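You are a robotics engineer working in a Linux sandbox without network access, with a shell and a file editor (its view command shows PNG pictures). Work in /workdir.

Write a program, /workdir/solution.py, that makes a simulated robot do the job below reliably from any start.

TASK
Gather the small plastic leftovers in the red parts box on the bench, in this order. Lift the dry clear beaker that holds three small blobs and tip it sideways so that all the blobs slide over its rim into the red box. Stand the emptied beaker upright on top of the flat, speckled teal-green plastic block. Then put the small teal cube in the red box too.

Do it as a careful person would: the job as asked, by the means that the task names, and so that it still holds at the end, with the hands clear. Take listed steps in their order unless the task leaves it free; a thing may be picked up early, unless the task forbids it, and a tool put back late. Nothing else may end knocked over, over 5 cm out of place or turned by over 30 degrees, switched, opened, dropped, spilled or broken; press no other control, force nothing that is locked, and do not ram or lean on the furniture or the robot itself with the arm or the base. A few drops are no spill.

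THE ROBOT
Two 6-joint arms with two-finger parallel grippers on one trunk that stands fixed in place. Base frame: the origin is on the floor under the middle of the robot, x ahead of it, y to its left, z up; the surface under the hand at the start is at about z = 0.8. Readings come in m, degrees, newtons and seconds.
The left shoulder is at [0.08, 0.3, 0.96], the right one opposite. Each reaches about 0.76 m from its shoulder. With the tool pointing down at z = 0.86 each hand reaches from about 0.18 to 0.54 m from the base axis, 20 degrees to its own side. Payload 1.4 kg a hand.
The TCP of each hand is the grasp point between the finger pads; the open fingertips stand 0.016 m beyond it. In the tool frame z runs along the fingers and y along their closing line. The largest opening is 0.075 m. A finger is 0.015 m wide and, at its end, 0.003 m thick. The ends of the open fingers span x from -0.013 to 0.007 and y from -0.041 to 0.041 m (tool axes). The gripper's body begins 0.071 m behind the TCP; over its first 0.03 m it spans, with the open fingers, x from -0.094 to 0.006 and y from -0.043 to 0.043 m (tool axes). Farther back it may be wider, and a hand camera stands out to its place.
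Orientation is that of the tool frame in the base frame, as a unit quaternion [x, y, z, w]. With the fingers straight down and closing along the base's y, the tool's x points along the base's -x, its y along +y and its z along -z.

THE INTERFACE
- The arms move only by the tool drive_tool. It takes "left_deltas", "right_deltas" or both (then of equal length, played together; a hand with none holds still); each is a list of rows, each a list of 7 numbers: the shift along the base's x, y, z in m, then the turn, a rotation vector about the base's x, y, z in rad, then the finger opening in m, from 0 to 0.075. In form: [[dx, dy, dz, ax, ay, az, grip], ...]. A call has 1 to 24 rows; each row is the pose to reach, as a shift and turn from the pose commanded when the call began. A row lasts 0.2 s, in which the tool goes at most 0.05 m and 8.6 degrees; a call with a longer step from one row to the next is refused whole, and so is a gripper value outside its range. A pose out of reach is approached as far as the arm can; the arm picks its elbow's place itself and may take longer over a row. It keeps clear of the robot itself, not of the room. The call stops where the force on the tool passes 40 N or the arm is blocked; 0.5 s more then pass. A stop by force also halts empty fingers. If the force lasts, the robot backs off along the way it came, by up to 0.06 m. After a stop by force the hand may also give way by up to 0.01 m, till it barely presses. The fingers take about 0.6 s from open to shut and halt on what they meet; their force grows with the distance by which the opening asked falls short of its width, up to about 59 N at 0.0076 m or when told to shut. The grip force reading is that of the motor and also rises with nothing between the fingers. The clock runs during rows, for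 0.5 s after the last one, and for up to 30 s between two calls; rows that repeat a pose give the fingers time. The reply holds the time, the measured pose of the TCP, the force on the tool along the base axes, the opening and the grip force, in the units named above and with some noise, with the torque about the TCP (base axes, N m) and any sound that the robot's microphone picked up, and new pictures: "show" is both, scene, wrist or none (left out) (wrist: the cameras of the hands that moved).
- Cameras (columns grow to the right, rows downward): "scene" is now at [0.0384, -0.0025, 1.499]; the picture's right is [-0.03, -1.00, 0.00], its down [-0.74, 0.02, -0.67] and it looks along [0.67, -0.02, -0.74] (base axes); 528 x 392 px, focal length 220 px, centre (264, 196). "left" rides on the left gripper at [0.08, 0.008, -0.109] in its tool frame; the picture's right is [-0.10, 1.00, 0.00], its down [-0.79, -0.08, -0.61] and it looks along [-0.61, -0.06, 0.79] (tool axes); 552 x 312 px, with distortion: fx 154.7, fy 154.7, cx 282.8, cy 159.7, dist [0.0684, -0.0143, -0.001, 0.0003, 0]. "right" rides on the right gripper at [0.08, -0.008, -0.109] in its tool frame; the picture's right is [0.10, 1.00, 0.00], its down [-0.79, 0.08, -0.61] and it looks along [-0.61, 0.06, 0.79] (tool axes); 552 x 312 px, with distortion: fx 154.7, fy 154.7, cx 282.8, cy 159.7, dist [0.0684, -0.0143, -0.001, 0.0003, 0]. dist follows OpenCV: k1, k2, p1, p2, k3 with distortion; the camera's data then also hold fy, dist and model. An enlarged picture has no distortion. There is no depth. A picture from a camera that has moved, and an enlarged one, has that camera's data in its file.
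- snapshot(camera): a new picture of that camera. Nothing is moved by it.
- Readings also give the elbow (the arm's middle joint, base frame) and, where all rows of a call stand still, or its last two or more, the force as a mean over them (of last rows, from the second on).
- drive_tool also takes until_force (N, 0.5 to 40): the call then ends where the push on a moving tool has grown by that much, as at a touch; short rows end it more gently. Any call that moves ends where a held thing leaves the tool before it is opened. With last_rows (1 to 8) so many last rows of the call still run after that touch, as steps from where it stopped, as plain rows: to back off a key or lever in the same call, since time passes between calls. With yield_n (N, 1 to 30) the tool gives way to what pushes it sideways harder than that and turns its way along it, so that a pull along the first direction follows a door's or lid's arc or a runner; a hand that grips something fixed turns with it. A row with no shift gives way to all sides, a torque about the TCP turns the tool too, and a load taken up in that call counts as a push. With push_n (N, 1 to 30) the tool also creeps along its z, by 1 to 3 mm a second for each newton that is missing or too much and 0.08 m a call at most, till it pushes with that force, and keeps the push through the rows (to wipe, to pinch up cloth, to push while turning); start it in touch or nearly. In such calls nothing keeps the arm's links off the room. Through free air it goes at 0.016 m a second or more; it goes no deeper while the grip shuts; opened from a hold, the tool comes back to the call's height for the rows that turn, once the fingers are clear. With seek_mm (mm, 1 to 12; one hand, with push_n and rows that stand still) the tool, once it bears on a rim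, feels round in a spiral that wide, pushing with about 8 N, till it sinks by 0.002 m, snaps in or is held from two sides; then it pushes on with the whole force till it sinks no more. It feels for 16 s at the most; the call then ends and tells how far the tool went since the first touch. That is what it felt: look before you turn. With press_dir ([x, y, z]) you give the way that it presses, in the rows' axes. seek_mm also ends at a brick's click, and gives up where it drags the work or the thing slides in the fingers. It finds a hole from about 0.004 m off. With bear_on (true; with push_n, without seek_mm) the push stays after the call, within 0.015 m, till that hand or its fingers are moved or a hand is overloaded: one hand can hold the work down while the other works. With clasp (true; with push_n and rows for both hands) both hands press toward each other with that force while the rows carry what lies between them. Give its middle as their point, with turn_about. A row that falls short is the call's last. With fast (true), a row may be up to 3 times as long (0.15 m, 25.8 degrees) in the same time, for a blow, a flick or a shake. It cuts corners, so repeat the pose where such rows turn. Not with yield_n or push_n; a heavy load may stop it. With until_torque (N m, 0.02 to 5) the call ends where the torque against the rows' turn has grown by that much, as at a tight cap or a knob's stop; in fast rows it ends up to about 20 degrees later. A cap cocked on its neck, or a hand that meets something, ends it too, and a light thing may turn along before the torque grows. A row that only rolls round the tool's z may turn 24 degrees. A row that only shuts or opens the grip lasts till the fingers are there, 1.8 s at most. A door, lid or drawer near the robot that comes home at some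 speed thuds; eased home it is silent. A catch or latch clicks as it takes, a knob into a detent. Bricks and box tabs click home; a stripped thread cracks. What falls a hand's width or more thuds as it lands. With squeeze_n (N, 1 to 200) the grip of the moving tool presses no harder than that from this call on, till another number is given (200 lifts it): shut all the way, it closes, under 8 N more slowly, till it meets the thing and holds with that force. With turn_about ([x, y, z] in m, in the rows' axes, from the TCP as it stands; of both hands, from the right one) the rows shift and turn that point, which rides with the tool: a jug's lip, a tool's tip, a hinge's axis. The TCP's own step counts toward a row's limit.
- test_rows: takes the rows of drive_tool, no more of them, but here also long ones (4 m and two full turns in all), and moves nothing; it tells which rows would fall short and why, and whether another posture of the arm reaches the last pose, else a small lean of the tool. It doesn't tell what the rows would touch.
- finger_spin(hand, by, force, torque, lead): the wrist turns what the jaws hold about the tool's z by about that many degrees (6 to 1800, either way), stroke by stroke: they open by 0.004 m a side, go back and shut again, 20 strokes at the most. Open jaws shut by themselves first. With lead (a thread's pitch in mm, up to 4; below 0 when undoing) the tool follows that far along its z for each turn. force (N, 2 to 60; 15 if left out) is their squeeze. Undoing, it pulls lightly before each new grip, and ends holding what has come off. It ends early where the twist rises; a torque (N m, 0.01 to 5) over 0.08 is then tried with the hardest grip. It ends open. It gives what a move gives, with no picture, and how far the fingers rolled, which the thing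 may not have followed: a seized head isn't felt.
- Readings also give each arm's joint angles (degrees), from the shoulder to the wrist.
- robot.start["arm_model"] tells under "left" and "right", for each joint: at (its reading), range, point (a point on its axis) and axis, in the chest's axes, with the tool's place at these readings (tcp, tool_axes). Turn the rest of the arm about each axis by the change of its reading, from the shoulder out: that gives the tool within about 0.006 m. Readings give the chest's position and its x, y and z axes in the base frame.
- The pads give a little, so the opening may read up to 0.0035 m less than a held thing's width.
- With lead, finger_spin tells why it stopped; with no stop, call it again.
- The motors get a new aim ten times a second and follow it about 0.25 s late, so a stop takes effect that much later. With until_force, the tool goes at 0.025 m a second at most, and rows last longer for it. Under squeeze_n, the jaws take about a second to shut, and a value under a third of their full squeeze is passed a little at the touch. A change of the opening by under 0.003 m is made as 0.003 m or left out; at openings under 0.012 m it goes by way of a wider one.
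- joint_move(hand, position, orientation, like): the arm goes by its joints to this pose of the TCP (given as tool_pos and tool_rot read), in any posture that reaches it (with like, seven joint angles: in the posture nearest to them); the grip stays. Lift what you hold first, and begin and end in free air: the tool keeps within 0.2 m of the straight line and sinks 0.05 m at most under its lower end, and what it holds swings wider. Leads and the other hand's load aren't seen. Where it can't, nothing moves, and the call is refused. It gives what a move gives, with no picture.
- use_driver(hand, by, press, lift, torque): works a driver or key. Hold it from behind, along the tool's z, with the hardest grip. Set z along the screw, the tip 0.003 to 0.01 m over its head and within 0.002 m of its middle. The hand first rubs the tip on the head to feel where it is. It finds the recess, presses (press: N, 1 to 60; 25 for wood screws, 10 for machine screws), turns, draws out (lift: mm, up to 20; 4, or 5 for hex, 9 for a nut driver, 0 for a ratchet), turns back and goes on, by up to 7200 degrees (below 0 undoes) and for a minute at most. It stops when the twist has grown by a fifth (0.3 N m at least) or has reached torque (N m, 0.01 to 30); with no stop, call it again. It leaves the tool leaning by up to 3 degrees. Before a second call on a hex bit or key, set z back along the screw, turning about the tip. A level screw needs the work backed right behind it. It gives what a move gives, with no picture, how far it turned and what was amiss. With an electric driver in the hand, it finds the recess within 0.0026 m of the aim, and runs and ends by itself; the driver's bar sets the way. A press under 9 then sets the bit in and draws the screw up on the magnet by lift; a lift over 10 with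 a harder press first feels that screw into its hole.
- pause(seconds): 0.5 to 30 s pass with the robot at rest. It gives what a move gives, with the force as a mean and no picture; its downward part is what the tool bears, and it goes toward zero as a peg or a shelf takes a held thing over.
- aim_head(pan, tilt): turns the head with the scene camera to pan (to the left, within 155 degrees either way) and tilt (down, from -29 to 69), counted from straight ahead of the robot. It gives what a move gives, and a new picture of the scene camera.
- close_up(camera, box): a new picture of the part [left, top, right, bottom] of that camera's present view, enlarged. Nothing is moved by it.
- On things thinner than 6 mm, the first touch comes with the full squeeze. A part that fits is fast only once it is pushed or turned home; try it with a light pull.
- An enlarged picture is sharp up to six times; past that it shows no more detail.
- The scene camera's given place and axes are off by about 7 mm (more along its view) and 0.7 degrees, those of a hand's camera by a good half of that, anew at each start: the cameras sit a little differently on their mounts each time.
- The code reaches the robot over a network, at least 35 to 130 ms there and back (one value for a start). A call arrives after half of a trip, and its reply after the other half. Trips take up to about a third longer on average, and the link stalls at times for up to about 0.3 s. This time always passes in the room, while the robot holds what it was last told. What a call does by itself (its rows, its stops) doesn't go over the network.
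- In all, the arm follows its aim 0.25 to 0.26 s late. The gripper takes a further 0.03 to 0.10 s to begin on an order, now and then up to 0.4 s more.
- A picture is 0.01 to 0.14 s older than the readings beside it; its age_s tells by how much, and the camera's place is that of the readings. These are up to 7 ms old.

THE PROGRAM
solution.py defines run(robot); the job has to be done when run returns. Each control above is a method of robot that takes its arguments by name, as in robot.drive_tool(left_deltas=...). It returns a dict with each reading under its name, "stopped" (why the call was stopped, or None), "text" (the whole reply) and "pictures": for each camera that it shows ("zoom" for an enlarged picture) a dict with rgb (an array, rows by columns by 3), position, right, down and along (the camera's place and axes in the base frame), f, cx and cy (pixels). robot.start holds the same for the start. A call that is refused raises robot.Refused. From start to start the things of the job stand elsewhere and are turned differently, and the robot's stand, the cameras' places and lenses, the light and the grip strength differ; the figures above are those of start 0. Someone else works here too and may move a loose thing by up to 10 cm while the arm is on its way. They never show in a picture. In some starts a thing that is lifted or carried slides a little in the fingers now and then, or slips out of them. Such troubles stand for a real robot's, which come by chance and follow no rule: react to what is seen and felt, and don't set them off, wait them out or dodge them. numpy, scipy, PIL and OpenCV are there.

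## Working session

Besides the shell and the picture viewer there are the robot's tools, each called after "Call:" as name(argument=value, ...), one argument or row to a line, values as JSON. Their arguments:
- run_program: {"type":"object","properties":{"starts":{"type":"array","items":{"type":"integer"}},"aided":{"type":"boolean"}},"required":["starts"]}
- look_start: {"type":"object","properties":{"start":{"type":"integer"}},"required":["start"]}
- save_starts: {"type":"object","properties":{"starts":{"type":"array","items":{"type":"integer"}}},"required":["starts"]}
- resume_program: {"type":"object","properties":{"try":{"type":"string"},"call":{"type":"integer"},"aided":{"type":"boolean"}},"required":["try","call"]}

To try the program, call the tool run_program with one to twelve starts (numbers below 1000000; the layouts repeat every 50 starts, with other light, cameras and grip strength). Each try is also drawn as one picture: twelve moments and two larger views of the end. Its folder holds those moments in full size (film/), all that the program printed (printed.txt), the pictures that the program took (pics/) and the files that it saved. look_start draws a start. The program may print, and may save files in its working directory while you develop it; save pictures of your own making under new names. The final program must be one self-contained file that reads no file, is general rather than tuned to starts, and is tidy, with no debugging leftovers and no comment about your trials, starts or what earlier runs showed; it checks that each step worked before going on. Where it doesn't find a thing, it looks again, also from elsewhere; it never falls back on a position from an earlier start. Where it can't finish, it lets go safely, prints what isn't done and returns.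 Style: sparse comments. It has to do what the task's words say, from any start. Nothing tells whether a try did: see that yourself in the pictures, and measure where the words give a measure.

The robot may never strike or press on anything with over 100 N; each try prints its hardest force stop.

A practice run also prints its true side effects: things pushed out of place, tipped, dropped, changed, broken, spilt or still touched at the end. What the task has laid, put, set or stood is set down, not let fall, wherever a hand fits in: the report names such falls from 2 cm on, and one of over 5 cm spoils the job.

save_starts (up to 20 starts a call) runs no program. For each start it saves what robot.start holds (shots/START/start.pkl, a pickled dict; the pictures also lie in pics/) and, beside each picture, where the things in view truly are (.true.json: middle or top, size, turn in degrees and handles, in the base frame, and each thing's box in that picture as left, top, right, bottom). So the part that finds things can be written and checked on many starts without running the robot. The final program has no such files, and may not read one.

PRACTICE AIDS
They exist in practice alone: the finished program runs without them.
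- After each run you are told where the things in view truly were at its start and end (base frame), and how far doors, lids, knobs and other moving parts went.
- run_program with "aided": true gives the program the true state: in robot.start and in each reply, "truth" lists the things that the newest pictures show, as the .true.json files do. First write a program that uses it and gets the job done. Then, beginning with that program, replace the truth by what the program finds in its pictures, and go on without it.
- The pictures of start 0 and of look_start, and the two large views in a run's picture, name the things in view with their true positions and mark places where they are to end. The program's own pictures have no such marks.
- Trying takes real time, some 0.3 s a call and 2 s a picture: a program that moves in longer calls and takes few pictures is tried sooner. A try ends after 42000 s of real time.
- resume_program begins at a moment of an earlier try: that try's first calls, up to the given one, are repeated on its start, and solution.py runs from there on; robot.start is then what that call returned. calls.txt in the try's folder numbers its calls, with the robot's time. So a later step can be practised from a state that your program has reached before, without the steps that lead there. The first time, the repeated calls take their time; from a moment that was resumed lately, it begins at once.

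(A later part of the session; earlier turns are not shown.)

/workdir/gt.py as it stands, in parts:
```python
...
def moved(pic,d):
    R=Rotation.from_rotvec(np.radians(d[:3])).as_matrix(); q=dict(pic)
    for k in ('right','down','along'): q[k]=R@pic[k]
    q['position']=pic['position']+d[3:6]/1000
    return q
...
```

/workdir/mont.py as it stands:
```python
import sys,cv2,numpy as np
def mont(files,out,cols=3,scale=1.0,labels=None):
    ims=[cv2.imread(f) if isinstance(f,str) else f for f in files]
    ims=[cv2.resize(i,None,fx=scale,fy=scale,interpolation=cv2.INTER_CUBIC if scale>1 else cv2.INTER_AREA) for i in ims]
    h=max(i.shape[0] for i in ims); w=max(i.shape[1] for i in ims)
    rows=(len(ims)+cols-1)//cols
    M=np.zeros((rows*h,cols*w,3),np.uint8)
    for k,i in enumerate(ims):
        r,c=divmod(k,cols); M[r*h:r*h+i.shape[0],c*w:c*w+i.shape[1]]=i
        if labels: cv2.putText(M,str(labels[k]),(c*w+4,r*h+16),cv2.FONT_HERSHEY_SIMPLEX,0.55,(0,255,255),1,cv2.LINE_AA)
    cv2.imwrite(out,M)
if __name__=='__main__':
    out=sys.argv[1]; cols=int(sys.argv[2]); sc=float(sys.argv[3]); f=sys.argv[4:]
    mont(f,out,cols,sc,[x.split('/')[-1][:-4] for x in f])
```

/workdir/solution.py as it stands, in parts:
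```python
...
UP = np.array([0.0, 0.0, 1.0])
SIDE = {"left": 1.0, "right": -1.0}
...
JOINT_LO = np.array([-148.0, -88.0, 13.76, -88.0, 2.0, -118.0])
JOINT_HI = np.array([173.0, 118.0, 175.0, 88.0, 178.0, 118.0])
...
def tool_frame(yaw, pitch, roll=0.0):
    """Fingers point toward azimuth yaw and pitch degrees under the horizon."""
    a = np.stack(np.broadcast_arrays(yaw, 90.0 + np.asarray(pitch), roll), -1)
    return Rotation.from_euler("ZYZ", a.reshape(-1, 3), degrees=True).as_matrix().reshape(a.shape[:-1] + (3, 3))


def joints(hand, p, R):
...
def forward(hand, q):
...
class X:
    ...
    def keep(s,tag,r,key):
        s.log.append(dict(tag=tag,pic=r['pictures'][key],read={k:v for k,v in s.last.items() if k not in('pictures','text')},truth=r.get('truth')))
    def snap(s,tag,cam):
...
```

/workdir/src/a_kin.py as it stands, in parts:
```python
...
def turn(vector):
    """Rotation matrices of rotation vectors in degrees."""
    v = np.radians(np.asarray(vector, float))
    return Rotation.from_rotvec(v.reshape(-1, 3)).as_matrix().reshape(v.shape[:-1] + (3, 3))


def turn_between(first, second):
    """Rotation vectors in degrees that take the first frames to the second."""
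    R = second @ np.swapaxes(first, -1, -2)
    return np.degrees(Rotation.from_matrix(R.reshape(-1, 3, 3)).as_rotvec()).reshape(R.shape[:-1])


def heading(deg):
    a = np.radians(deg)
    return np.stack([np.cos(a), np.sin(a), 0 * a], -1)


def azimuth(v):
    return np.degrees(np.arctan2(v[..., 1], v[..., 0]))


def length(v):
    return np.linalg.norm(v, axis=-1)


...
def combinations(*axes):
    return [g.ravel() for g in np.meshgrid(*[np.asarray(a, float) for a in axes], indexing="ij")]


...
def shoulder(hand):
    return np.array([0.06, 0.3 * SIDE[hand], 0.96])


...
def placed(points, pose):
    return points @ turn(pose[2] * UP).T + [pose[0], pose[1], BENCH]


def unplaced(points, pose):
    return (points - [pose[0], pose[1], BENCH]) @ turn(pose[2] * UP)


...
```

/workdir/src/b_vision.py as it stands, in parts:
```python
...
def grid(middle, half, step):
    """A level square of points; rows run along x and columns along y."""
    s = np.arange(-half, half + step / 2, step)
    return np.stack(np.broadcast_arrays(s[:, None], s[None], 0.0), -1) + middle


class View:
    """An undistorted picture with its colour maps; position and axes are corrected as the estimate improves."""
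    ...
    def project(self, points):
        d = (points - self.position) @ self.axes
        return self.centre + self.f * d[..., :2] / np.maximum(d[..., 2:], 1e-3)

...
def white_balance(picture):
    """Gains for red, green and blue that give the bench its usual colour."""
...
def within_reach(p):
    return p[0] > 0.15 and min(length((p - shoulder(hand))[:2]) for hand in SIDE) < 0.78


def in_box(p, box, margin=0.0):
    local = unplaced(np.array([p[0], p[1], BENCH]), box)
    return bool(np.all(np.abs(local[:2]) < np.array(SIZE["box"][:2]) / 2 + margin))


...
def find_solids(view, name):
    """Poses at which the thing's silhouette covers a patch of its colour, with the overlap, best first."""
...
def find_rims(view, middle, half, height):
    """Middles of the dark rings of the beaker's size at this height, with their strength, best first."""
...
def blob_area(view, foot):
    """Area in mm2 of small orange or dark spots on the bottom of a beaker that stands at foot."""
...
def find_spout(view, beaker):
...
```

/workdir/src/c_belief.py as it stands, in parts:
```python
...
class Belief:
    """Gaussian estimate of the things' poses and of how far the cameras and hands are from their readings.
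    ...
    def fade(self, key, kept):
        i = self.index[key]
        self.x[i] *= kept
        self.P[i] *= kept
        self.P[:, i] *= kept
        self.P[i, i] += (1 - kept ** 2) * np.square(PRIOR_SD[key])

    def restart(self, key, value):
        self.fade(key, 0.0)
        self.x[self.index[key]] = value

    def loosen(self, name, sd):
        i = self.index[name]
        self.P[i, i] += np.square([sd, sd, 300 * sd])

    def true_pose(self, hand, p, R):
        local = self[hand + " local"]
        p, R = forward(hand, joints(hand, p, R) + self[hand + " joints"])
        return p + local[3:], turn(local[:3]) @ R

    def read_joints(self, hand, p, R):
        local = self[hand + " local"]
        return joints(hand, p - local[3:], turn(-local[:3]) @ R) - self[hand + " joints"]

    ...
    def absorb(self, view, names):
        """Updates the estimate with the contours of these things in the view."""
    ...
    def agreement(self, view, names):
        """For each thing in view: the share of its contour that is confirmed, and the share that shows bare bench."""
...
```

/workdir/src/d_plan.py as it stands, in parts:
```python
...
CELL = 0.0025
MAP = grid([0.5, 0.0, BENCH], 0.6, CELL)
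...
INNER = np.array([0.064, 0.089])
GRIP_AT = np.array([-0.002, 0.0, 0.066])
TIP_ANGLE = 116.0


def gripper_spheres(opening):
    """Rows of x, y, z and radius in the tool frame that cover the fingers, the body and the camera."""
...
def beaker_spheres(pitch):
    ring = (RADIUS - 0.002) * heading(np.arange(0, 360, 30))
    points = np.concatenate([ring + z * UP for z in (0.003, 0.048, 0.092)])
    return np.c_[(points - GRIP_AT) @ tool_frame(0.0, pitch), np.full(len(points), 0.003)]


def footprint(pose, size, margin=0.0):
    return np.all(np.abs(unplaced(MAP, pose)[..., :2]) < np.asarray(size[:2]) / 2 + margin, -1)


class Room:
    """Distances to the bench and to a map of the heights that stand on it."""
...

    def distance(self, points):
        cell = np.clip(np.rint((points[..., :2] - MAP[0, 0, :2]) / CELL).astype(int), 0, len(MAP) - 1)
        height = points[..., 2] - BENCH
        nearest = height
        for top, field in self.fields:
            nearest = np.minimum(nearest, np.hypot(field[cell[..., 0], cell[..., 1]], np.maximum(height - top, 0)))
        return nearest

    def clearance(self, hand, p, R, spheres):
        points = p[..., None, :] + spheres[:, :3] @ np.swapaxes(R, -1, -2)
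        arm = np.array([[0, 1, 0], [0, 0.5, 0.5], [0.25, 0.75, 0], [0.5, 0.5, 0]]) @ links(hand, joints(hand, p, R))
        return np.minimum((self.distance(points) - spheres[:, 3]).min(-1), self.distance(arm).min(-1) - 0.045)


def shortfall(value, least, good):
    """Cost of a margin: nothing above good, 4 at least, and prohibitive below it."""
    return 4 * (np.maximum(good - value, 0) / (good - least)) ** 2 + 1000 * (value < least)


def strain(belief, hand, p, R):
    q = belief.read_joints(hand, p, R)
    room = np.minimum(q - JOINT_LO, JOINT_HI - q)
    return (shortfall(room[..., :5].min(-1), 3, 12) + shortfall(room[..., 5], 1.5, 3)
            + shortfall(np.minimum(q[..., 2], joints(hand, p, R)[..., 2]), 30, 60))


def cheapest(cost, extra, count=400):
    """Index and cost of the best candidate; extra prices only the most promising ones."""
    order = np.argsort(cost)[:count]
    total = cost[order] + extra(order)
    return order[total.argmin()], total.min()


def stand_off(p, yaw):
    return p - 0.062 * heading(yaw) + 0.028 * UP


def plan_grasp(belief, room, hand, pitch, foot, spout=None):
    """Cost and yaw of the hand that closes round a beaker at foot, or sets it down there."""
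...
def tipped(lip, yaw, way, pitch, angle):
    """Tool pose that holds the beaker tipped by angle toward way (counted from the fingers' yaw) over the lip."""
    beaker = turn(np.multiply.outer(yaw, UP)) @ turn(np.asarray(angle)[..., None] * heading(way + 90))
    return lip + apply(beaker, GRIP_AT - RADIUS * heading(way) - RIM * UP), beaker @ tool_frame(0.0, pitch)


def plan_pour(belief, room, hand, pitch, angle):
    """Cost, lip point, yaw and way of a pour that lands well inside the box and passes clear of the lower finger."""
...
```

```bash
cd /workdir && cat >> src/d_plan.py <<'E'


def plan_look(belief, room, hand, target, yaw, pitch, distance, spheres):
    """A pose near this yaw and pitch whose camera sees the target from about that far, clear of the fingers."""
    dyaw, dpitch, far, below = combinations(np.arange(-60, 61, 15), np.arange(-24, 25, 8),
                                            distance * np.array([1.0, 1.15, 1.3, 1.5, 1.8]), [14, 22, 30])
    R = tool_frame(yaw + dyaw, pitch + dpitch)
    sight = tool_frame(yaw + dyaw, pitch + dpitch - CAMERA_TILT + below)[..., 2]
    p = target - far[:, None] * sight - R @ CAMERA_AT
    cost = (dyaw / 25) ** 2 + (dpitch / 12) ** 2 + 8 * (far / distance - 1) ** 2 + ((below - 24) / 10) ** 2
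    lowest = (p[:, None] + spheres[:, :3] @ np.swapaxes(R, 1, 2))[..., 2].min(1) - BENCH
    cost += strain(belief, hand, p, R) + shortfall(lowest, 0.075, 0.125)
    i = np.argmin(cost + shortfall(room.clearance(hand, p, R, spheres), 0.025, 0.045))
    return p[i], R[i]


def plan_pick(belief, room, hand):
    """Cost and pose of the hand that closes on two faces of the cube."""
    cube = belief["cube"]
    yaw, pitch = combinations(cube[2] + np.arange(0, 360, 90), np.arange(50, 101, 5))
    R = tool_frame(yaw, pitch)
    p = placed(0.0125 * UP, cube) - CUBE_AT * R[..., 2]
    p[:, 2] = np.maximum(p[:, 2], BENCH + 0.021)
    path, R = np.stack([p, p + 0.03 * UP, p + 0.07 * UP]), np.stack([R] * 3)
    spheres = gripper_spheres(CUBE_OPENING)
    clear = room.clearance(hand, path, R, spheres, bench=False).min(0)
    cost = strain(belief, hand, path, R).max(0) + shortfall(clear, 0.004, 0.02) + ((pitch - 75) / 25) ** 2
    cost += (belief.read_joints(hand, p, R[0])[:, 5] / 90) ** 2
    return cost.min(), p[cost.argmin()], R[0, cost.argmin()]


def plan_stow(belief, room, hand, cube):
    """Cost and pose of the hand that sets the cube (its corners in the tool frame) on a free part of the floor."""
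    box = belief["box"]
    radial = azimuth(np.append(box[:2], 0) - shoulder(hand))
    x, y, lift, yaw, pitch = combinations(np.linspace(-0.045, 0.045, 10), np.linspace(-0.07, 0.07, 15), [0, 0.02],
                                          radial + np.arange(-75, 76, 15), np.arange(35, 91, 11))
    R = tool_frame(yaw, pitch)
    corners = cube @ np.swapaxes(R, 1, 2)
    p = placed(np.c_[x, y, BOX_FLOOR + lift - corners[..., 2].min(1)], box) - corners.mean(1) * [1, 1, 0]
    beside = room.distance(placed(np.c_[x, y, BOX_FLOOR + lift + 0.008], box), bench=False) - 0.016
    cost = shortfall(beside, 0.002, 0.014) + 600 * lift + ((pitch - 75) / 40) ** 2
    path, R = np.stack([p, p + 0.035 * UP, p + 0.085 * UP]), np.stack([R] * 3)
    cost += strain(belief, hand, path, R).max(0)
    spheres = gripper_spheres(RELEASE_OPENING)
    i, cost = cheapest(cost, lambda i: shortfall(room.clearance(hand, path[:, i], R[:, i], spheres, bench=False).min(0),
                                                 0.003, 0.016), 3000)
    return cost, p[i], R[0, i]
E
python - <<'E'
s=open('/workdir/src/d_plan.py').read()
s=s.replace('''TIP_ANGLE = 116.0
''','''TIP_ANGLE = 116.0
CAMERA_AT, CAMERA_TILT = np.array([0.08, 0.0, -0.109]), 37.6
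CUBE_AT, CUBE_OPENING, RELEASE_OPENING = 0.006, 0.055, 0.04
''')
s=s.replace('''    def distance(self, points):''','''    def distance(self, points, bench=True):''')
s=s.replace('''        nearest = height
''','''        nearest = height if bench else np.where(height > 0, 1.0, height)
''')
s=s.replace('''    def clearance(self, hand, p, R, spheres):''','''    def clearance(self, hand, p, R, spheres, bench=True):''')
s=s.replace('''        return np.minimum((self.distance(points) - spheres[:, 3]).min(-1), self.distance(arm).min(-1) - 0.045)
''','''        gaps = self.distance(points, bench or spheres[:, 3] > 0.01) - spheres[:, 3]
        return np.minimum(gaps.min(-1), self.distance(arm).min(-1) - 0.045)
''')
s=s.replace("nearest = height if bench else np.where(height > 0, 1.0, height)","nearest = np.where(bench, height, 1.0)")
s=s.replace("self.distance(points, bench or spheres[:, 3] > 0.01)","self.distance(points, bench | (spheres[:, 3] > 0.01))")
open('/workdir/src/d_plan.py','w').write(s)
E
cat > src/e_arm.py <<'E'


# ---------------------------------------------------------------- motion

PARKED = np.array([-25.0, -10.0, 95.0, 65.0, 90.0, 0.0])
ROW_SHIFT, ROW_TURN, ROW_JOINTS = 0.04, 7.0, np.array([5.0, 4.0, 4.5, 7.0, 7.0, 7.0])


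class Setback(Exception):
    """A step did not work out; the job goes on from a fresh survey."""


class Arm:
    """Moves one hand to true poses. Every move starts from the measured pose."""

    def __init__(self, job, hand):
        self.job, self.belief, self.hand = job, job.belief, hand
        self.grip = OPEN

    def reading(self, key):
        return self.job.readings[f"{self.hand}_{key}"]

    def read_pose(self):
        return np.array(self.reading("tool_pos"), float), Rotation.from_quat(self.reading("tool_rot")).as_matrix()

    def posture(self):
        return joints(self.hand, *self.read_pose())

    def pose(self):
        return self.belief.true_pose(self.hand, *self.read_pose())

    def send(self, rows, **options):
        reply = self.job.robot.drive_tool(**{self.hand + "_deltas": rows}, **options)
        self.job.readings.update(reply)
        return reply["stopped"]

    def play(self, path, pace=1.0, rest=1, may_stop=False, **options):
        """Runs along a dense path of joint readings; tells whether it was stopped."""
        p, R = forward(self.hand, path)
        steps = np.max([length(np.diff(p, axis=0)) / ROW_SHIFT, length(turn_between(R[:-1], R[1:])) / ROW_TURN,
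                        np.abs(np.diff(path, axis=0) / ROW_JOINTS).max(1)], 0)
        clock = np.r_[0, np.cumsum(steps + 1e-9)] / pace
        ticks = np.r_[np.linspace(0, clock[-1], int(np.ceil(clock[-1])) + 1), [clock[-1]] * rest]
        p, R = forward(self.hand, np.stack([np.interp(ticks, clock, joint) for joint in path.T], 1))
        for first in range(0, len(p) - 1, 24):
            part = slice(first + 1, first + 25)
            rows = np.c_[p[part] - p[first], np.radians(turn_between(R[first], R[part]))]
            stopped = self.send([[*row, self.grip] for row in rows.tolist()], **options)
            if stopped:
                if may_stop:
                    return True
                raise Setback(f"the {self.hand} arm was stopped: {stopped}")
        return False

    def follow(self, p, R, **options):
        path = np.r_[[self.posture()], self.belief.read_joints(self.hand, p, R)]
        return self.play(np.clip(path, JOINT_LO + [0, 0, 6, 0, 0, 0], JOINT_HI), **options)

    def line(self, p, R=None, **options):
        p0, R0 = self.pose()
        t = np.linspace(0, 1, 41)[1:, None]
        return self.follow(p0 + t * (p - p0), turn(t * turn_between(R0, R0 if R is None else R)) @ R0, **options)

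    def settle(self, p, R, tolerance=(0.002, 0.002, 0.002), tries=3):
        """Takes up what the soft joints lag; the tolerance is ahead, sideways and upward of the fingers."""
        side = R[:, 1] * [1, 1, 0] / length(R[:2, 1])
        for _ in range(tries):
            now, turned = self.pose()
            miss = np.abs(np.stack([np.cross(side, UP), side, UP]) @ (p - now))
            if np.all(miss < tolerance) and length(turn_between(turned, R)) < 1.5:
                return
            self.line(p, R, pace=0.5, rest=2)

    def swing(self, goal, room, spheres, **options):
        """Goes to these joint readings, arching over what stands in the way."""
        t = np.linspace(0, 1, 61)[:, None]
        straight = self.posture() * (1 - t) + goal * t
        arch = np.minimum(1, 5 * np.minimum(t, 1 - t)) * [0, -1, 0, 1, 0, 0]
        paths = np.clip(straight + np.array([0, 4, 8, 14, 20, 28])[:, None, None] * arch, JOINT_LO, JOINT_HI)
        clear = room.clearance(self.hand, *self.belief.true_pose(self.hand, *forward(self.hand, paths)), spheres)
        needed = np.minimum(0.04, np.minimum(clear[0, 0] + 0.15 * t, clear[0, -1] + 0.15 * (1 - t)) - 0.004)[:, 0]
        self.play(paths[np.argmax(np.minimum(clear - needed, 0).min(1))], **options)

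    def travel(self, p, R, room, spheres, **options):
        self.swing(self.belief.read_joints(self.hand, p, R), room, spheres, **options)

    def rise(self, height):
        """Lifts the hand to this height, drawing it in where the reach asks for that."""
        p, R = self.pose()
        if p[2] < height:
            back = np.arange(0, 0.1, 0.01)
            goals = p + (height - p[2]) * UP - back[:, None] * heading(azimuth(p - shoulder(self.hand)))
            cost = strain(self.belief, self.hand, goals, np.broadcast_to(R, (len(back), 3, 3))) + 100 * back
            self.line(goals[cost.argmin()], pace=0.6)

    def set_grip(self, opening, **options):
        self.grip = opening
        self.send([[0.0] * 6 + [opening]] * 4, **options)
        return self.reading("finger_gap")
E
cat > src/f_job.py <<'E'


# ---------------------------------------------------------------- the job

BOX_MAP = grid(np.zeros(3), 0.1, CELL)
PITCHES = (20.0, 26.0, 32.0, 38.0, 46.0)


class Job:
    def __init__(self, robot):
        self.robot, self.readings = robot, dict(robot.start)
        self.belief = Belief()
        self.arms = {hand: Arm(self, hand) for hand in SIDE}
        self.gains = {camera: white_balance(picture) for camera, picture in robot.start["pictures"].items()}
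        self.wide = {camera: self.as_view(picture, camera) for camera, picture in robot.start["pictures"].items()}
        self.standing = []
        self.clutter = np.zeros(MAP.shape[:2])
        self.contents = np.full(BOX_MAP.shape[:2], 0.036)
        self.arm = self.held = self.pitch = None
        self.poured = self.stood = self.stowed = False

    # Looking

    def as_view(self, picture, camera):
        return View(picture, camera, self.arms[camera].read_pose() if camera in SIDE else None, self.gains[camera])

    def snapshot(self, camera):
        view = self.wide[camera] = self.as_view(self.robot.snapshot(camera=camera)["pictures"][camera], camera)
        self.belief.aim(view)
        return view

    def close_up(self, camera, uv, half_width):
        rows, columns = self.wide[camera].rgb.shape[:2]
        half = min(half_width, columns / 2) * np.array([1, rows / columns])
        uv = np.clip(uv, half, [columns, rows] - half)
        reply = self.robot.close_up(camera=camera, box=np.r_[uv - half, uv + half].tolist())
        view = self.as_view(reply["pictures"]["zoom"], camera)
        self.belief.aim(view)
        return view

    def scene_at(self, point, spread):
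        wide = self.wide["scene"]
        self.belief.aim(wide)
        return self.close_up("scene", wide.project(point), max(44.0, spread * wide.f))

    def overviews(self):
        """Views of the whole bench: the head as it stands, the head turned, and then each free hand."""
        middle = np.array([0.52, 0.0, BENCH + 0.03])
        yield self.scene_at(middle, 0.45)
        for pan, spread in ((0, 0.6), (20, 0.45), (-20, 0.45)):
            reply = self.robot.aim_head(pan=pan, tilt=55)
            self.wide["scene"] = self.as_view(reply["pictures"]["scene"], "scene")
            self.belief.fade("scene", 0.7)
            yield self.scene_at(middle + [0, pan / 150, 0], spread)
        for hand, arm in self.arms.items():
            if self.held is None or arm is not self.arm:
                spheres = gripper_spheres(OPEN)
                pose = plan_look(self.belief, self.room(), hand, middle, -35 * SIDE[hand], 75, 0.4, spheres)
                arm.travel(*pose, self.room(), spheres, rest=4)
                view = self.snapshot(hand)
                self.belief.absorb(view, self.standing)
                arm.swing(PARKED, self.room(), spheres)
                yield view

    def find(self, view, name):
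        if name == "beaker":
            rims = [(strength + (blob_area(view, p - RIM * UP) > 15), p) for strength, p
                    in find_rims(view, [0.52, 0.0], 0.42, BENCH + RIM) if within_reach(p)]
            strength, p = max(rims, key=lambda rim: rim[0], default=(0, None))
            return [p[0], p[1], 0.0] if strength > (0.12 if self.poured else 1.0) else None
        poses = [pose for _, pose in find_solids(view, name)]
        if name == "cube":
            poses = [pose for pose in poses if "box" in self.standing and not in_box(pose, self.belief["box"], 0.005)]
        return poses[0] if poses else None

    def survey(self):
        """Finds anew every thing that stands on the bench."""
        wanted = ["box", "block"]
        wanted += ["cube"] * (self.held != "cube" and not self.stowed)
        wanted += ["beaker"] * (self.held != "beaker" and not self.stood)
        self.standing = []
        for view in self.overviews():
            for name in wanted:
                pose = None if name in self.standing else self.find(view, name)
                if pose is not None:
                    self.belief.restart(name, pose)
                    self.standing.append(name)
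            self.belief.absorb(view, self.standing)
            if view.camera == "scene":
                self.map_clutter(view)
            if len(self.standing) == len(wanted):
                break
        else:
            raise Setback("cannot find the " + " and the ".join(n for n in wanted if n not in self.standing))
        self.contents[:] = 0.036
        view = self.scene_at(placed(0.03 * UP, self.belief["box"]), 0.2)
        self.belief.absorb(view, self.standing)
        self.map_contents(view)
        if "beaker" in wanted:
            view = self.scene_at(placed(0.05 * UP, self.belief["beaker"]), 0.0)
            self.belief.absorb(view, self.standing)
            self.belief.x[self.belief.index["beaker"][2]] = find_spout(view, self.belief["beaker"])

    def map_clutter(self, view):
        known = np.maximum(view.wood, np.maximum(view.score["box"], view.score["block"]))
        low, high = [view.at(known, MAP + z * UP) > 0.4 for z in (0.0, 0.025)]
        on_bench = np.maximum.accumulate(cv2.blur(low.astype(np.float32), (9, 9)) > 0.9, 0)
        other = cv2.morphologyEx((~low & ~high & on_bench).astype(np.uint8), cv2.MORPH_OPEN, np.ones((7, 7), np.uint8))
        back = max([self.belief[name][0] for name in self.standing], default=0.6) + 0.1
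        self.clutter = cv2.dilate(other, np.ones((3, 3), np.uint8)) * np.where(MAP[..., 0] > back, 0.12, 0.036)

    def map_contents(self, view):
        """Carves the space in the box down wherever the view shows red behind it."""
        r, g, b = cv2.split(view.chroma)
        red = ((r - g > 0.25) & (g - b < 0.075)).astype(np.float32)
        eye = unplaced(view.position, self.belief["box"])
        for z, height in ((0.03, 0.025), (0.018, 0.012), (0.008, 0.0)):
            points = BOX_MAP + z * UP
            at_lip = points + (eye - points) * (SIZE["box"][2] - z) / (eye[2] - z)
            free = np.all(np.abs(at_lip[..., :2]) < INNER + 0.006, -1)
            free &= view.at(red, placed(points, self.belief["box"])) > 0.5
            self.contents[free] = np.minimum(self.contents[free], height)

    def room(self, *without):
        heights = self.clutter.copy()
        for name in self.standing:
            if name == "beaker" and name not in without:
                heights[length(MAP - placed(np.zeros(3), self.belief[name])) < 0.039] = 0.095
            elif name not in without:
                heights[footprint(self.belief[name], SIZE[name])] = SIZE[name][2]
        if "box" in self.standing:
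            inside = footprint(self.belief["box"], 2 * INNER + 0.006)
            cell = np.rint((unplaced(MAP[inside], self.belief["box"]) - BOX_MAP[0, 0]) / CELL).astype(int)
            heights[inside] = cv2.medianBlur(self.contents.astype(np.float32), 3)[cell[:, 0], cell[:, 1]]
        if self.stood:
            heights[length(MAP - placed(np.zeros(3), self.belief["block"])) < 0.05] = 0.12
        return Room(heights)

    def look(self, target):
        """Refines the estimate with the working hand's camera and makes sure that nothing has been moved."""
        for name in self.standing:
            self.belief.loosen(name, 0.001 if name == target else 0.0003)
        view = self.snapshot(self.arm.hand)
        self.belief.absorb(view, self.standing + ["fingers"] * (self.arm.grip == OPEN))
        shares = self.belief.agreement(view, self.standing)
        for name, (_, bare, count) in shares.items():
            if bare > 0.2 and bare * count > 5:
                raise Setback(f"the {name} is not where it was")
        if target is not None and shares.get(target, [0])[0] < 0.35:
            raise Setback(f"the {target} does not show where it was")
        return view

    # Moving

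    def load(self):
        """Spheres round the working hand and what it holds."""
        if self.held == "beaker":
            return np.r_[gripper_spheres(OPEN), beaker_spheres(self.pitch)]
        if self.held == "cube":
            return np.r_[gripper_spheres(SIZE["cube"][0]), [[0, 0, CUBE_AT, 0.018]]]
        return gripper_spheres(self.arm.grip)

    def look_at(self, target, point, yaw, pitch, distance):
        room = self.room()
        pose = plan_look(self.belief, room, self.arm.hand, point, yaw, pitch, distance, self.load())
        self.arm.travel(*pose, room, self.load(), rest=4)
        return self.look(target)

    def take_bearings(self):
        """A first look from high up, which tells how far this hand is from its readings."""
        point = placed(0.03 * UP, self.belief["box"])
        point[:2] = (point[:2] + np.mean([self.belief[name][:2] for name in self.standing], 0)) / 2
        return self.look_at("box", point, azimuth(point - shoulder(self.arm.hand)), 72, 0.34)

    def stand_aside(self):
        for arm in self.arms.values():
            goal = PARKED.copy()
            if arm is self.arm and self.held == "beaker":
                goal[1:4] = [-20, 115, self.pitch - 5]
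            if np.abs(arm.posture() - goal).max() > 8:
                arm.rise(BENCH + 0.17)
                arm.swing(goal, self.room(), self.load() if arm is self.arm else gripper_spheres(OPEN))

    # The beaker

    def plan_beaker(self, hands):
        room, foot = self.room("beaker"), placed(np.zeros(3), self.belief["beaker"])
        top = placed(SIZE["block"][2] * UP, self.belief["block"])
        plans = []
        for hand in hands:
            for pitch in PITCHES:
                cost, yaw = plan_grasp(self.belief, room, hand, pitch, foot, self.belief["beaker"][2])
                cost = 2 * cost + plan_grasp(self.belief, room, hand, pitch, top)[0]
                if not self.poured:
                    cost += plan_pour(self.belief, room, hand, pitch, TIP_ANGLE)[0] if cost < 1000 else 1000
                plans.append((cost, hand, pitch, yaw))
        return min(plans)

    def take_beaker(self):
        self.arm = arm = self.arms[self.plan_beaker(SIDE)[1]]
        self.take_bearings()
        cost, _, self.pitch, yaw = self.plan_beaker([arm.hand])
        R = tool_frame(yaw, self.pitch)

        def goal():
            return placed(GRIP_AT, [*self.belief["beaker"][:2], yaw])

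        self.look_at("beaker", placed(RIM * UP, self.belief["beaker"]), yaw, max(self.pitch + 8, 42), 0.17)
        arm.travel(stand_off(goal(), yaw) + 0.04 * UP, R, self.room(), self.load())
        arm.line(stand_off(goal(), yaw), R, pace=0.5, rest=3)
        arm.settle(stand_off(goal(), yaw), R, (0.004, 0.002, 0.004))
        self.look(None)
        halfway = (goal() + stand_off(goal(), yaw)) / 2 + 0.005 * (stand_off(goal(), yaw) - goal()) / 0.068
        arm.line(halfway, R, pace=0.3, rest=2)
        arm.settle(halfway, R, (0.004, 0.0008, 0.003))
        arm.line(goal(), R, pace=0.25, rest=2)
        arm.settle(goal(), R, (0.002, 0.001, 0.003))
        gap = arm.set_grip(0.0, squeeze_n=30)
        gap = arm.set_grip(0.0)
        if not 0.06 < gap < 0.0735:
            arm.set_grip(OPEN)
            arm.line(stand_off(goal(), yaw), R, pace=0.4)
            raise Setback("the fingers missed the beaker")
        self.held = "beaker"
        self.standing.remove("beaker")
        arm.rise(BENCH + 0.16)
E
cat > dbg.py <<'E'


import pickle as _pickle, functools as _ft, traceback as _tb
_real_print = print
_logf = open("log.txt", "w", buffering=1)
print = _ft.partial(print, file=_logf)
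np.set_printoptions(precision=4, suppress=True, linewidth=200)


class _Proxy:
    def __init__(s, robot):
        s._r = robot; s.start = robot.start; s.Refused = robot.Refused; s.log = [("start", {}, robot.start)]
    def __getattr__(s, name):
        def call(**kw):
            try:
                r = getattr(s._r, name)(**kw)
            except s._r.Refused as e:
                print("REFUSED", name, e); s.log.append((name, kw, str(e))); raise
            s.log.append((name, kw, r))
            if name == "drive_tool":
                h = "left" if "left_deltas" in kw else "right"; rows = kw[h + "_deltas"]
                print(f"#{len(s.log)-1} t{r['time_s']} {h[0]} n{len(rows)} d{np.round(np.array(rows[-1][:3])*1000,1)} p{r[h+'_tool_pos']} q{np.round(np.delete(r[h+'_joint angles'],2)).astype(int)} F{r[h+'_wrist_force']} gap {r[h+'_finger_gap']} {r[h+'_grasp_force']}", r["stopped"] or "")
            else:
                print(f"#{len(s.log)-1} {name}")
            return r
        return call


def _wrap(cls, name, after):
    f = getattr(cls, name) if cls else globals()[name]
    def g(*a, **k):
        r = f(*a, **k); after(r, *a, **k); return r
    setattr(cls, name, g) if cls else globals().__setitem__(name, g)


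_wrap(Belief, "agreement", lambda r, b, v, n: print("  agree", {k: np.round(x, 2).tolist() for k, x in r.items()}, "J", np.round(b[v.camera + " joints"], 1) if v.camera in SIDE else "", "L", np.round(b[v.camera + " local"] * [1, 1, 1, 1e3, 1e3, 1e3], 1) if v.camera in SIDE else ""))
_wrap(Job, "survey", lambda r, j: print("  survey", {n: np.round(j.belief[n], 4).tolist() for n in j.standing}))
_wrap(Job, "plan_beaker", lambda r, j, h: print("  plan_beaker", r))
_wrap(Arm, "settle", lambda r, a, p, R, *x, **k: print("  settled", np.round((a.pose()[0] - p) * 1000, 1), "side", round((a.pose()[0] - p) @ R[:, 1] * 1000, 1), np.round(turn_between(R, a.pose()[1]), 1)))
_run = run


def run(robot):
    p = _Proxy(robot)
    try:
        _run(p)
    except Exception:
        _tb.print_exc(file=_logf); _real_print(_tb.format_exc()[-600:])
    finally:
        if not getattr(robot, "replay", False):
            _pickle.dump(p.log, open("log.pkl", "wb"))
E
cat > build.sh <<'E'
#!/bin/bash
# build.sh final | dbg | <experiment file>
cd /workdir
case "$1" in
 final) cat src/[a-y]_*.py > solution.py;;
 dbg) cat src/[a-y]_*.py dbg.py > solution.py;;
 *) cat src/[a-y]_*.py "$1" dbg.py > solution.py;;
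esac
python -m py_compile solution.py && wc -l solution.py
E
chmod +x build.sh
cat > x1.py <<'E'


def run(robot):
    job = Job(robot)
    job.stand_aside(); job.survey(); job.take_beaker()
    arm = job.arm
    job.snapshot(arm.hand)
    room = job.room()
    cost, lip, yaw, way = plan_pour(job.belief, room, arm.hand, job.pitch, 126.0)
    print("pour", cost, lip, yaw, way)
    arm.travel(*tipped(lip + 0.04 * UP, yaw, way, job.pitch, 60.0), room, job.load(), rest=3)
    job.look("box")
    arm.line(*tipped(lip, yaw, way, job.pitch, 80.0), pace=0.5)
    for a in (90., 96., 102., 108., 114., 120., 126.):
        arm.line(*tipped(lip, yaw, way, job.pitch, a), pace=0.5, rest=4)
        p, R = arm.pose(); b = R @ tool_frame(0.0, job.pitch).T @ UP
        print("TILT", a, np.degrees(np.arccos(b[2])))
        job.close_up(arm.hand, np.array([282., 130.]), 110)
    job.scene_at(lip, 0.25)
    arm.line(*tipped(lip, yaw, way, job.pitch, 80.0), pace=0.5)
    job.stand_aside()
    job.scene_at(lip - 0.08 * UP, 0.2)
E
./build.sh x1.py
```

```text
1058 solution.py
```

Call:
run_program(
  starts=[2,8],
  aided=true,
)

```text
start 2: the program ran to its end; ended at 68 s after 44 calls; force stops 0; side effects: beaker is still touched; picture: runs/009_start2/film.png
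truly, at the start (base frame, m): lab beaker middle [0.598, 0.044, 0.847], turned -53.0 degrees; red parts box middle [0.527, -0.136, 0.83], turned 172.0 degrees; printed block middle [0.413, 0.133, 0.811], turned -18.0 degrees; test cube middle [0.327, -0.119, 0.812], turned -131.0 degrees; laptop lid middle [0.504, -0.436, 0.813], turned to -0.0 degrees (shut 0.0, open 125.0); laptop middle [0.504, -0.436, 0.805], turned -90.0 degrees; printed bracket middle [0.539, -0.198, 0.821], turned -138.0 degrees; cable comb middle [0.507, -0.133, 0.811], turned -163.0 degrees; sponge middle [0.61, 0.18, 0.816]; printed bracket middle [0.555, -0.079, 0.821], turned 172.0 degrees; used print sheet middle [0.668, 0.375, 0.801], turned -90.0 degrees; glue stick middle [0.81, 0.2, 0.848], turned -90.0 degrees
truly, at the end (base frame, m): lab beaker middle [0.388, -0.443, 1.065], turned -82.0 degrees; red parts box middle [0.527, -0.136, 0.83], turned 172.0 degrees; purge blob middle [0.564, -0.22, 0.805], turned 170.0 degrees; purge blob middle [0.521, -0.151, 0.808], turned -69.0 degrees; purge blob middle [0.552, -0.15, 0.805], turned -23.0 degrees; printed block middle [0.413, 0.133, 0.811], turned -18.0 degrees; test cube middle [0.327, -0.119, 0.812], turned -131.0 degrees; laptop lid middle [0.504, -0.436, 0.813], turned to -0.0 degrees (shut 0.0, open 125.0); laptop middle [0.504, -0.436, 0.805], turned -90.0 degrees; printed bracket middle [0.538, -0.198, 0.821], turned -138.0 degrees; cable comb middle [0.507, -0.133, 0.811], turned -163.0 degrees
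truly, parts that move: laptop lid turns from 0 (shut) to 125 (open) degrees: -0 at the start, -0 to -0 on the way, -0 at the end; pliers handle turns from 0 (shut) to 28 (open) degrees: 0 at the start, 0 to 0 on the way, 0 at the end

start 8: the program ran to its end; ended at 64 s after 42 calls; force stops 0; side effects: beaker is still touched; picture: runs/009_start8/film.png
truly, at the start (base frame, m): lab beaker middle [0.623, 0.111, 0.847], turned 14.0 degrees; red parts box middle [0.619, -0.048, 0.83], turned 91.0 degrees; printed block middle [0.427, 0.11, 0.811], turned 36.0 degrees; test cube middle [0.47, -0.119, 0.812], turned -149.0 degrees; laptop lid middle [0.554, -0.386, 0.813], turned to -0.0 degrees (shut 0.0, open 125.0); laptop middle [0.554, -0.386, 0.805], turned -90.0 degrees; sponge middle [0.66, 0.23, 0.816]; printed bracket middle [0.559, -0.069, 0.821], turned 141.0 degrees; used print sheet middle [0.718, 0.425, 0.801], turned -90.0 degrees; cable comb middle [0.619, -0.028, 0.811], turned 116.0 degrees; printed bracket middle [0.679, -0.067, 0.821], turned 91.0 degrees
truly, at the end (base frame, m): lab beaker middle [0.403, 0.461, 1.077], turned 72.0 degrees; red parts box middle [0.619, -0.048, 0.83], turned 91.0 degrees; purge blob middle [0.595, -0.048, 0.805], turned -97.0 degrees; purge blob middle [0.66, -0.014, 0.805], turned 70.0 degrees; printed block middle [0.427, 0.11, 0.811], turned 36.0 degrees; test cube middle [0.47, -0.119, 0.812], turned -149.0 degrees; laptop lid middle [0.554, -0.386, 0.813], turned to -0.0 degrees (shut 0.0, open 125.0); laptop middle [0.554, -0.386, 0.805], turned -90.0 degrees; used print sheet middle [0.718, 0.425, 0.801], turned -90.0 degrees; sponge middle [0.66, 0.23, 0.816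]
truly, parts that move: laptop lid turns from 0 (shut) to 125 (open) degrees: -0 at the start, -0 to -0 on the way, -0 at the end; pliers handle turns from 0 (shut) to 28 (open) degrees: 0 at the start, 0 to 0 on the way, 0 at the end
```

```bash
cd /workdir && cut -c1-220 runs/009_start2/log.txt; grep -E "TILT|pour|plan|settled" runs/009_start8/log.txt; wc -l src/*.py
cat > pv.py <<'E'
import pickle,sys,cv2,numpy as np
from mont import mont
# pv.py run cols scale calls...
L=pickle.load(open(f'runs/{sys.argv[1]}/log.pkl','rb')); cols=int(sys.argv[2]); sc=float(sys.argv[3])
sel=[int(a) for a in sys.argv[4:] if '-' not in a]+[i for a in sys.argv[4:] if '-' in a for i in range(int(a.split('-')[0]),int(a.split('-')[1])+1)]
ims=[];lab=[]
for i,(n,k,r) in enumerate(L):
    if i and isinstance(r,dict) and (not sel or i in sel):
        for c,p in (r.get('pictures') or {}).items():
            im=np.ascontiguousarray(p['rgb'][:,:,::-1])
            if k.get('camera') in('left','right'): im=np.ascontiguousarray(im[::-1,::-1])
            ims.append(im); lab.append(f"{i} {k.get('camera',c)}")
mont(ims,'v/a.png',cols,sc,lab)
E
python pv.py 009_start2 4 0.8
```

```text
#1 t2.2 l n7 d[ 0.   0.  76.2] p[0.3945, 0.3006, 0.9638] q[ 0 25 78 79 90  0] F[-0.1, 0.2, -1.4] gap 0.075 0.0 
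#2 t4.9 l n10 d[-67.2 124.1 107.1] p[0.3265, 0.4236, 1.0759] q[-25 -10  94  65  90   0] F[3.1, 0.4, 3.1] gap 0.075 0.1 
#3 t6.9 r n7 d[-0.   0.  85.4] p[0.3964, -0.3017, 0.9628] q[ 0 25 78 78 90  0] F[0.6, -0.1, -2.3] gap 0.075 0.1 
#4 t9.5 r n10 d[ -69.1 -123.   108.1] p[0.3291, -0.4235, 1.0774] q[-24 -10  93  66  90   0] F[1.9, -0.5, 1.8] gap 0.075 0.1 
#5 close_up
#6 close_up
#7 close_up
  survey {'box': [0.526, -0.138, 171.9357], 'block': [0.4145, 0.1318, 161.4682], 'cube': [0.3275, -0.1201, 49.5263], 'beaker': [0.6003, 0.0409, 132.0]}
  plan_beaker (np.float64(1.3829752904611523), 'right', 32.0, np.float64(4.246100916601833))
#8 t16.4 r n15 d[ 97.4 308.5 -43.2] p[0.4246, -0.1162, 1.0358] q[27 25 60 76 90  0] F[-4.6, -1.8, -4.6] gap 0.075 0.0 
#9 snapshot
  agree {'box': [0.99, 0.0, 87.0], 'block': [1.0, 0.0, 42.0], 'beaker': [0.33, 0.0, 42.0]} J [-0.2 -0.  -0.   0.9  1.1  2.2] L [-0.   0.  -0.   0.1  0.   0.2]
  plan_beaker (np.float64(1.413741396146844), 'right', 32.0, np.float64(4.299355420310121))
#10 t20.9 r n12 d[149.1 159.9 -81.6] p[0.5726, 0.0433, 0.9561] q[ 40  46  60  23 117  19] F[-6.0, -5.6, -0.6] gap 0.075 0.1 
#11 snapshot
  agree {'beaker': [0.45, 0.0, 42.0]} J [-0.2  0.8 -0.8  1.2  0.9  2.1] L [-0.  -0.1 -0.   0.3  0.4 -1.5]
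#12 t23.2 r n7 d[-38.2  -3.6 -15.8] p[0.5402, 0.0407, 0.9482] q[ 42  38  78  10 120  20] F[2.7, 1.4, 2.0] gap 0.075 0.1 
#13 t25.0 r n6 d[ -5.7  -0.9 -47.8] p[0.5328, 0.0384, 0.8984] q[ 43  40  86   2 121  21] F[-2.0, -2.5, 2.5] gap 0.075 0.1 
  settled [-1.7 -1.4 -2. ] side -1.2 [-0.2  0.  -0.2]
#14 snapshot
  agree {'beaker': [0.26, 0.0, 42.0]} J [-0.2  1.2 -1.2  1.2  0.9  2.2] L [ 0.2 -0.1  0.   0.8  0.8 -4.2]
#15 t27.5 r n8 d[27.7  2.5 -5.4] p[0.5578, 0.0425, 0.8899] q[ 41  45  79   3 120  20] F[-5.0, -2.6, -0.2] gap 0.075 0.2 
#16 t28.7 r n3 d[ 2.7 -1.6  3.1] p[0.5605, 0.0406, 0.8927] q[ 41  46  78   4 119  19] F[-6.0, -3.5, 0.3] gap 0.075 0.0 
  settled [ 0.  -0.3 -0.3] side -0.3 [-0.4  0.  -0. ]
#17 t31.7 r n12 d[ 35.9   3.5 -15.2] p[0.597, 0.0458, 0.8789] q[ 39  54  65   7 118  18] F[-5.1, -4.6, 0.2] gap 0.075 0.0 
#18 t32.9 r n3 d[-0.6 -1.7 -1.4] p[0.5969, 0.045, 0.8755] q[ 38  54  66   6 117  17] F[4.7, 4.7, 1.6] gap 0.075 0.0 
  settled [ 0.4  0.9 -2.1] side 0.9 [0.1 0.2 0.3]
#19 t34.7 r n4 d[0. 0. 0.] p[0.5967, 0.0448, 0.875] q[ 38  54  66   6 117  17] F[-2.1, -1.2, -0.2] gap 0.07 27.5 
#20 t36.1 r n4 d[0. 0. 0.] p[0.5968, 0.0448, 0.875] q[ 38  54  66   6 117  17] F[-2.8, -2.5, 0.5] gap 0.07 27.9 
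#21 t38.2 r n7 d[-0.2 -0.2 96.4] p[0.5926, 0.0404, 0.9433] q[ 38  51  54  24 117  17] F[0.3, 0.8, -4.1] gap 0.07 27.4 
#22 snapshot
pour 0.8136730945821857 [ 0.5123 -0.0943  0.921 ] -10.709837874109411 -50.0
#23 t41.8 r n13 d[-107.2  -97.8   43.8] p[0.4866, -0.0569, 0.9984] q[20 19 90 30 75 58] F[5.8, 2.3, 0.4] gap 0.07 27.8 
#24 snapshot
  agree {'box': [0.6, 0.1, 110.0]} J [-0.2  1.1 -1.2  1.2  0.8  2. ] L [-0.1 -0.1  0.1 -1.1  0.9  0.2]
#25 t44.3 r n8 d[  4.1  -7.7 -42.2] p[0.4927, -0.0647, 0.9668] q[ 13  24 100  14  53  67] F[-0.1, -0.4, 1.0] gap 0.07 27.5 
#26 t46.3 r n7 d[ 0.4 -5.1 -5.1] p[0.4916, -0.0688, 0.9579] q[10 28 99 12 44 70] F[-5.0, 0.4, -1.0] gap 0.07 27.6 
TILT 90.0 89.83578503465098
#27 close_up
#28 t48.3 r n6 d[ 3.2 -4.5  6.6] p[0.4948, -0.0729, 0.9654] q[ 9 30 99 10 39 75] F[-4.6, 0.1, 0.3] gap 0.07 27.3 
TILT 96.0 95.84203004034207
#29 close_up
#30 t50.2 r n6 d[ 1.7 -4.1  1.5] p[0.4985, -0.077, 0.9714] q[  8  31 100   5  33  80] F[-0.1, -0.1, 1.9] gap 0.07 27.1 
TILT 102.0 102.02684234980688
#31 close_up
#32 t52.2 r n6 d[-0.2 -3.9 -2.5] p[0.4988, -0.0798, 0.9692] q[  7  34 100   1  28  84] F[0.0, -0.1, 0.8] gap 0.07 27.6 
TILT 108.0 107.91862458589472
#33 close_up
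#34 t54.3 r n7 d[ 1.2 -5.2  1.1] p[0.5, -0.0849, 0.97] q[  6  35 103  -7  24  92] F[-0.2, -0.1, 1.5] gap 0.07 27.0 
TILT 114.0 114.21234575511943
#35 close_up
#36 t56.5 r n7 d[ 1.8 -4.3  1.3] p[0.5021, -0.0896, 0.9712] q[  5  38 104 -18  20 103] F[-0.8, -0.4, 0.7] gap 0.07 27.7 
TILT 120.0 120.44605059237199
#37 close_up
#38 t59.0 r n9 d[ 1.4 -3.7  0.5] p[0.5048, -0.0934, 0.9729] q[  5  40 107 -35  17 117] F[0.4, 0.0, 0.5] gap 0.07 27.0 
TILT 126.0 126.19648794615355
#39 close_up
#40 close_up
#41 t63.7 r n19 d[-14.1  28.8 -16.7] p[0.4877, -0.0677, 0.9446] q[13 27 99 16 52 65] F[5.5, -0.5, -1.5] gap 0.07 27.8 
#42 t64.9 r n3 d[-0.1 -0.  29.6] p[0.4875, -0.0681, 0.9709] q[13 25 96 22 52 65] F[0.5, 0.2, -3.0] gap 0.07 27.7 
#43 t68.3 r n14 d[-101.7 -383.8  110.8] p[0.3866, -0.4472, 1.0914] q[-25 -19 111  31  89  -1] F[0.0, 0.6, -1.1] gap 0.07 27.5 
#44 close_up
  plan_beaker (np.float64(2.275217005619279), 'left', 26.0, np.float64(-25.93278969936462))
  plan_beaker (np.float64(2.470362384029225), 'left', 26.0, np.float64(-25.968272593381162))
  settled [0.3 0.6 3.9] side 0.7 [ 0.  -0.7 -0.1]
  settled [-2.5  0.5 -2.6] side -0.6 [-0.2  0.2 -0.2]
  settled [1.8 0.1 2.6] side 0.9 [-0.7 -0.3 -0.5]
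pour 2.9404584931646944 [ 0.579  -0.0216  0.921 ] -61.34031038933914 -50.0
TILT 90.0 90.16818991953447
TILT 96.0 96.03781596242598
TILT 102.0 101.53150870521202
TILT 108.0 108.44890622830373
TILT 114.0 113.51322311994801
TILT 120.0 120.33400810778326
TILT 126.0 126.13954278975706
  125 src/a_kin.py
  190 src/b_vision.py
  178 src/c_belief.py
  167 src/d_plan.py
   99 src/e_arm.py
  226 src/f_job.py
  985 totalTraceback (most recent call last):
  File "/workdir/pv.py", line 4, in <module>
    L=pickle.load(open(f'runs/{sys.argv[1]}/log.pkl','rb')); cols=int(sys.argv[2]); sc=float(sys.argv[3])
                  ~~~~^^^^^^^^^^^^^^^^^^^^^^^^^^^^^^^^^^^^
FileNotFoundError: [Errno 2] No such file or directory: 'runs/009_start2/log.pkl'
```

View /workdir/v/a.png

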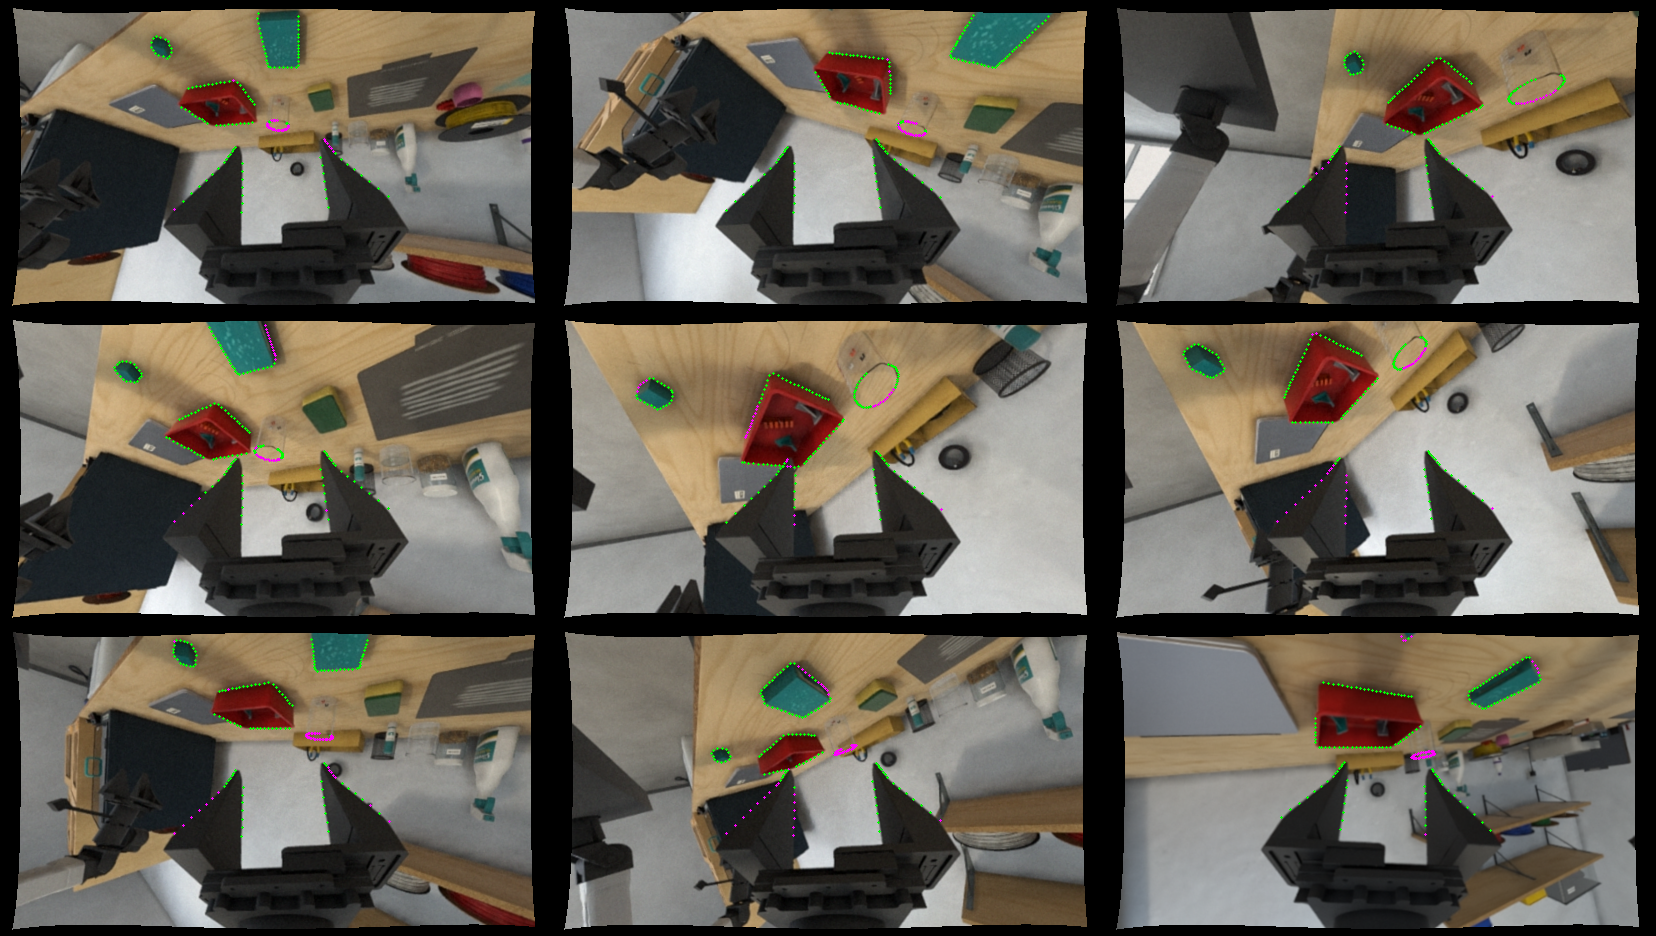

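```bash
cd /workdir && sed -i 's/if not getattr(robot, "replay", False):/if type(robot).__name__ != "Replay":/' dbg.py && ls runs/009_start2/pics | tr '\n' ' ' && python mont.py v/a.png 4 0.8 runs/009_start2/pics/*.png
```

```text
000_left.json 000_left.png 000_right.json 000_right.png 000_scene.json 000_scene.png 006_zoom.json 006_zoom.png 007_zoom.json 007_zoom.png 008_zoom.json 008_zoom.png 011_right.json 011_right.png 013_right.json 013_right.png 017_right.json 017_right.png 027_right.json 027_right.png 030_right.json 030_right.png 033_zoom.json 033_zoom.png 036_zoom.json 036_zoom.png 038_zoom.json 038_zoom.png 040_zoom.json 040_zoom.png 043_zoom.json 043_zoom.png 045_zoom.json 045_zoom.png 047_zoom.json 047_zoom.png 048_zoom.json 048_zoom.png 053_zoom.json 053_zoom.png 
```

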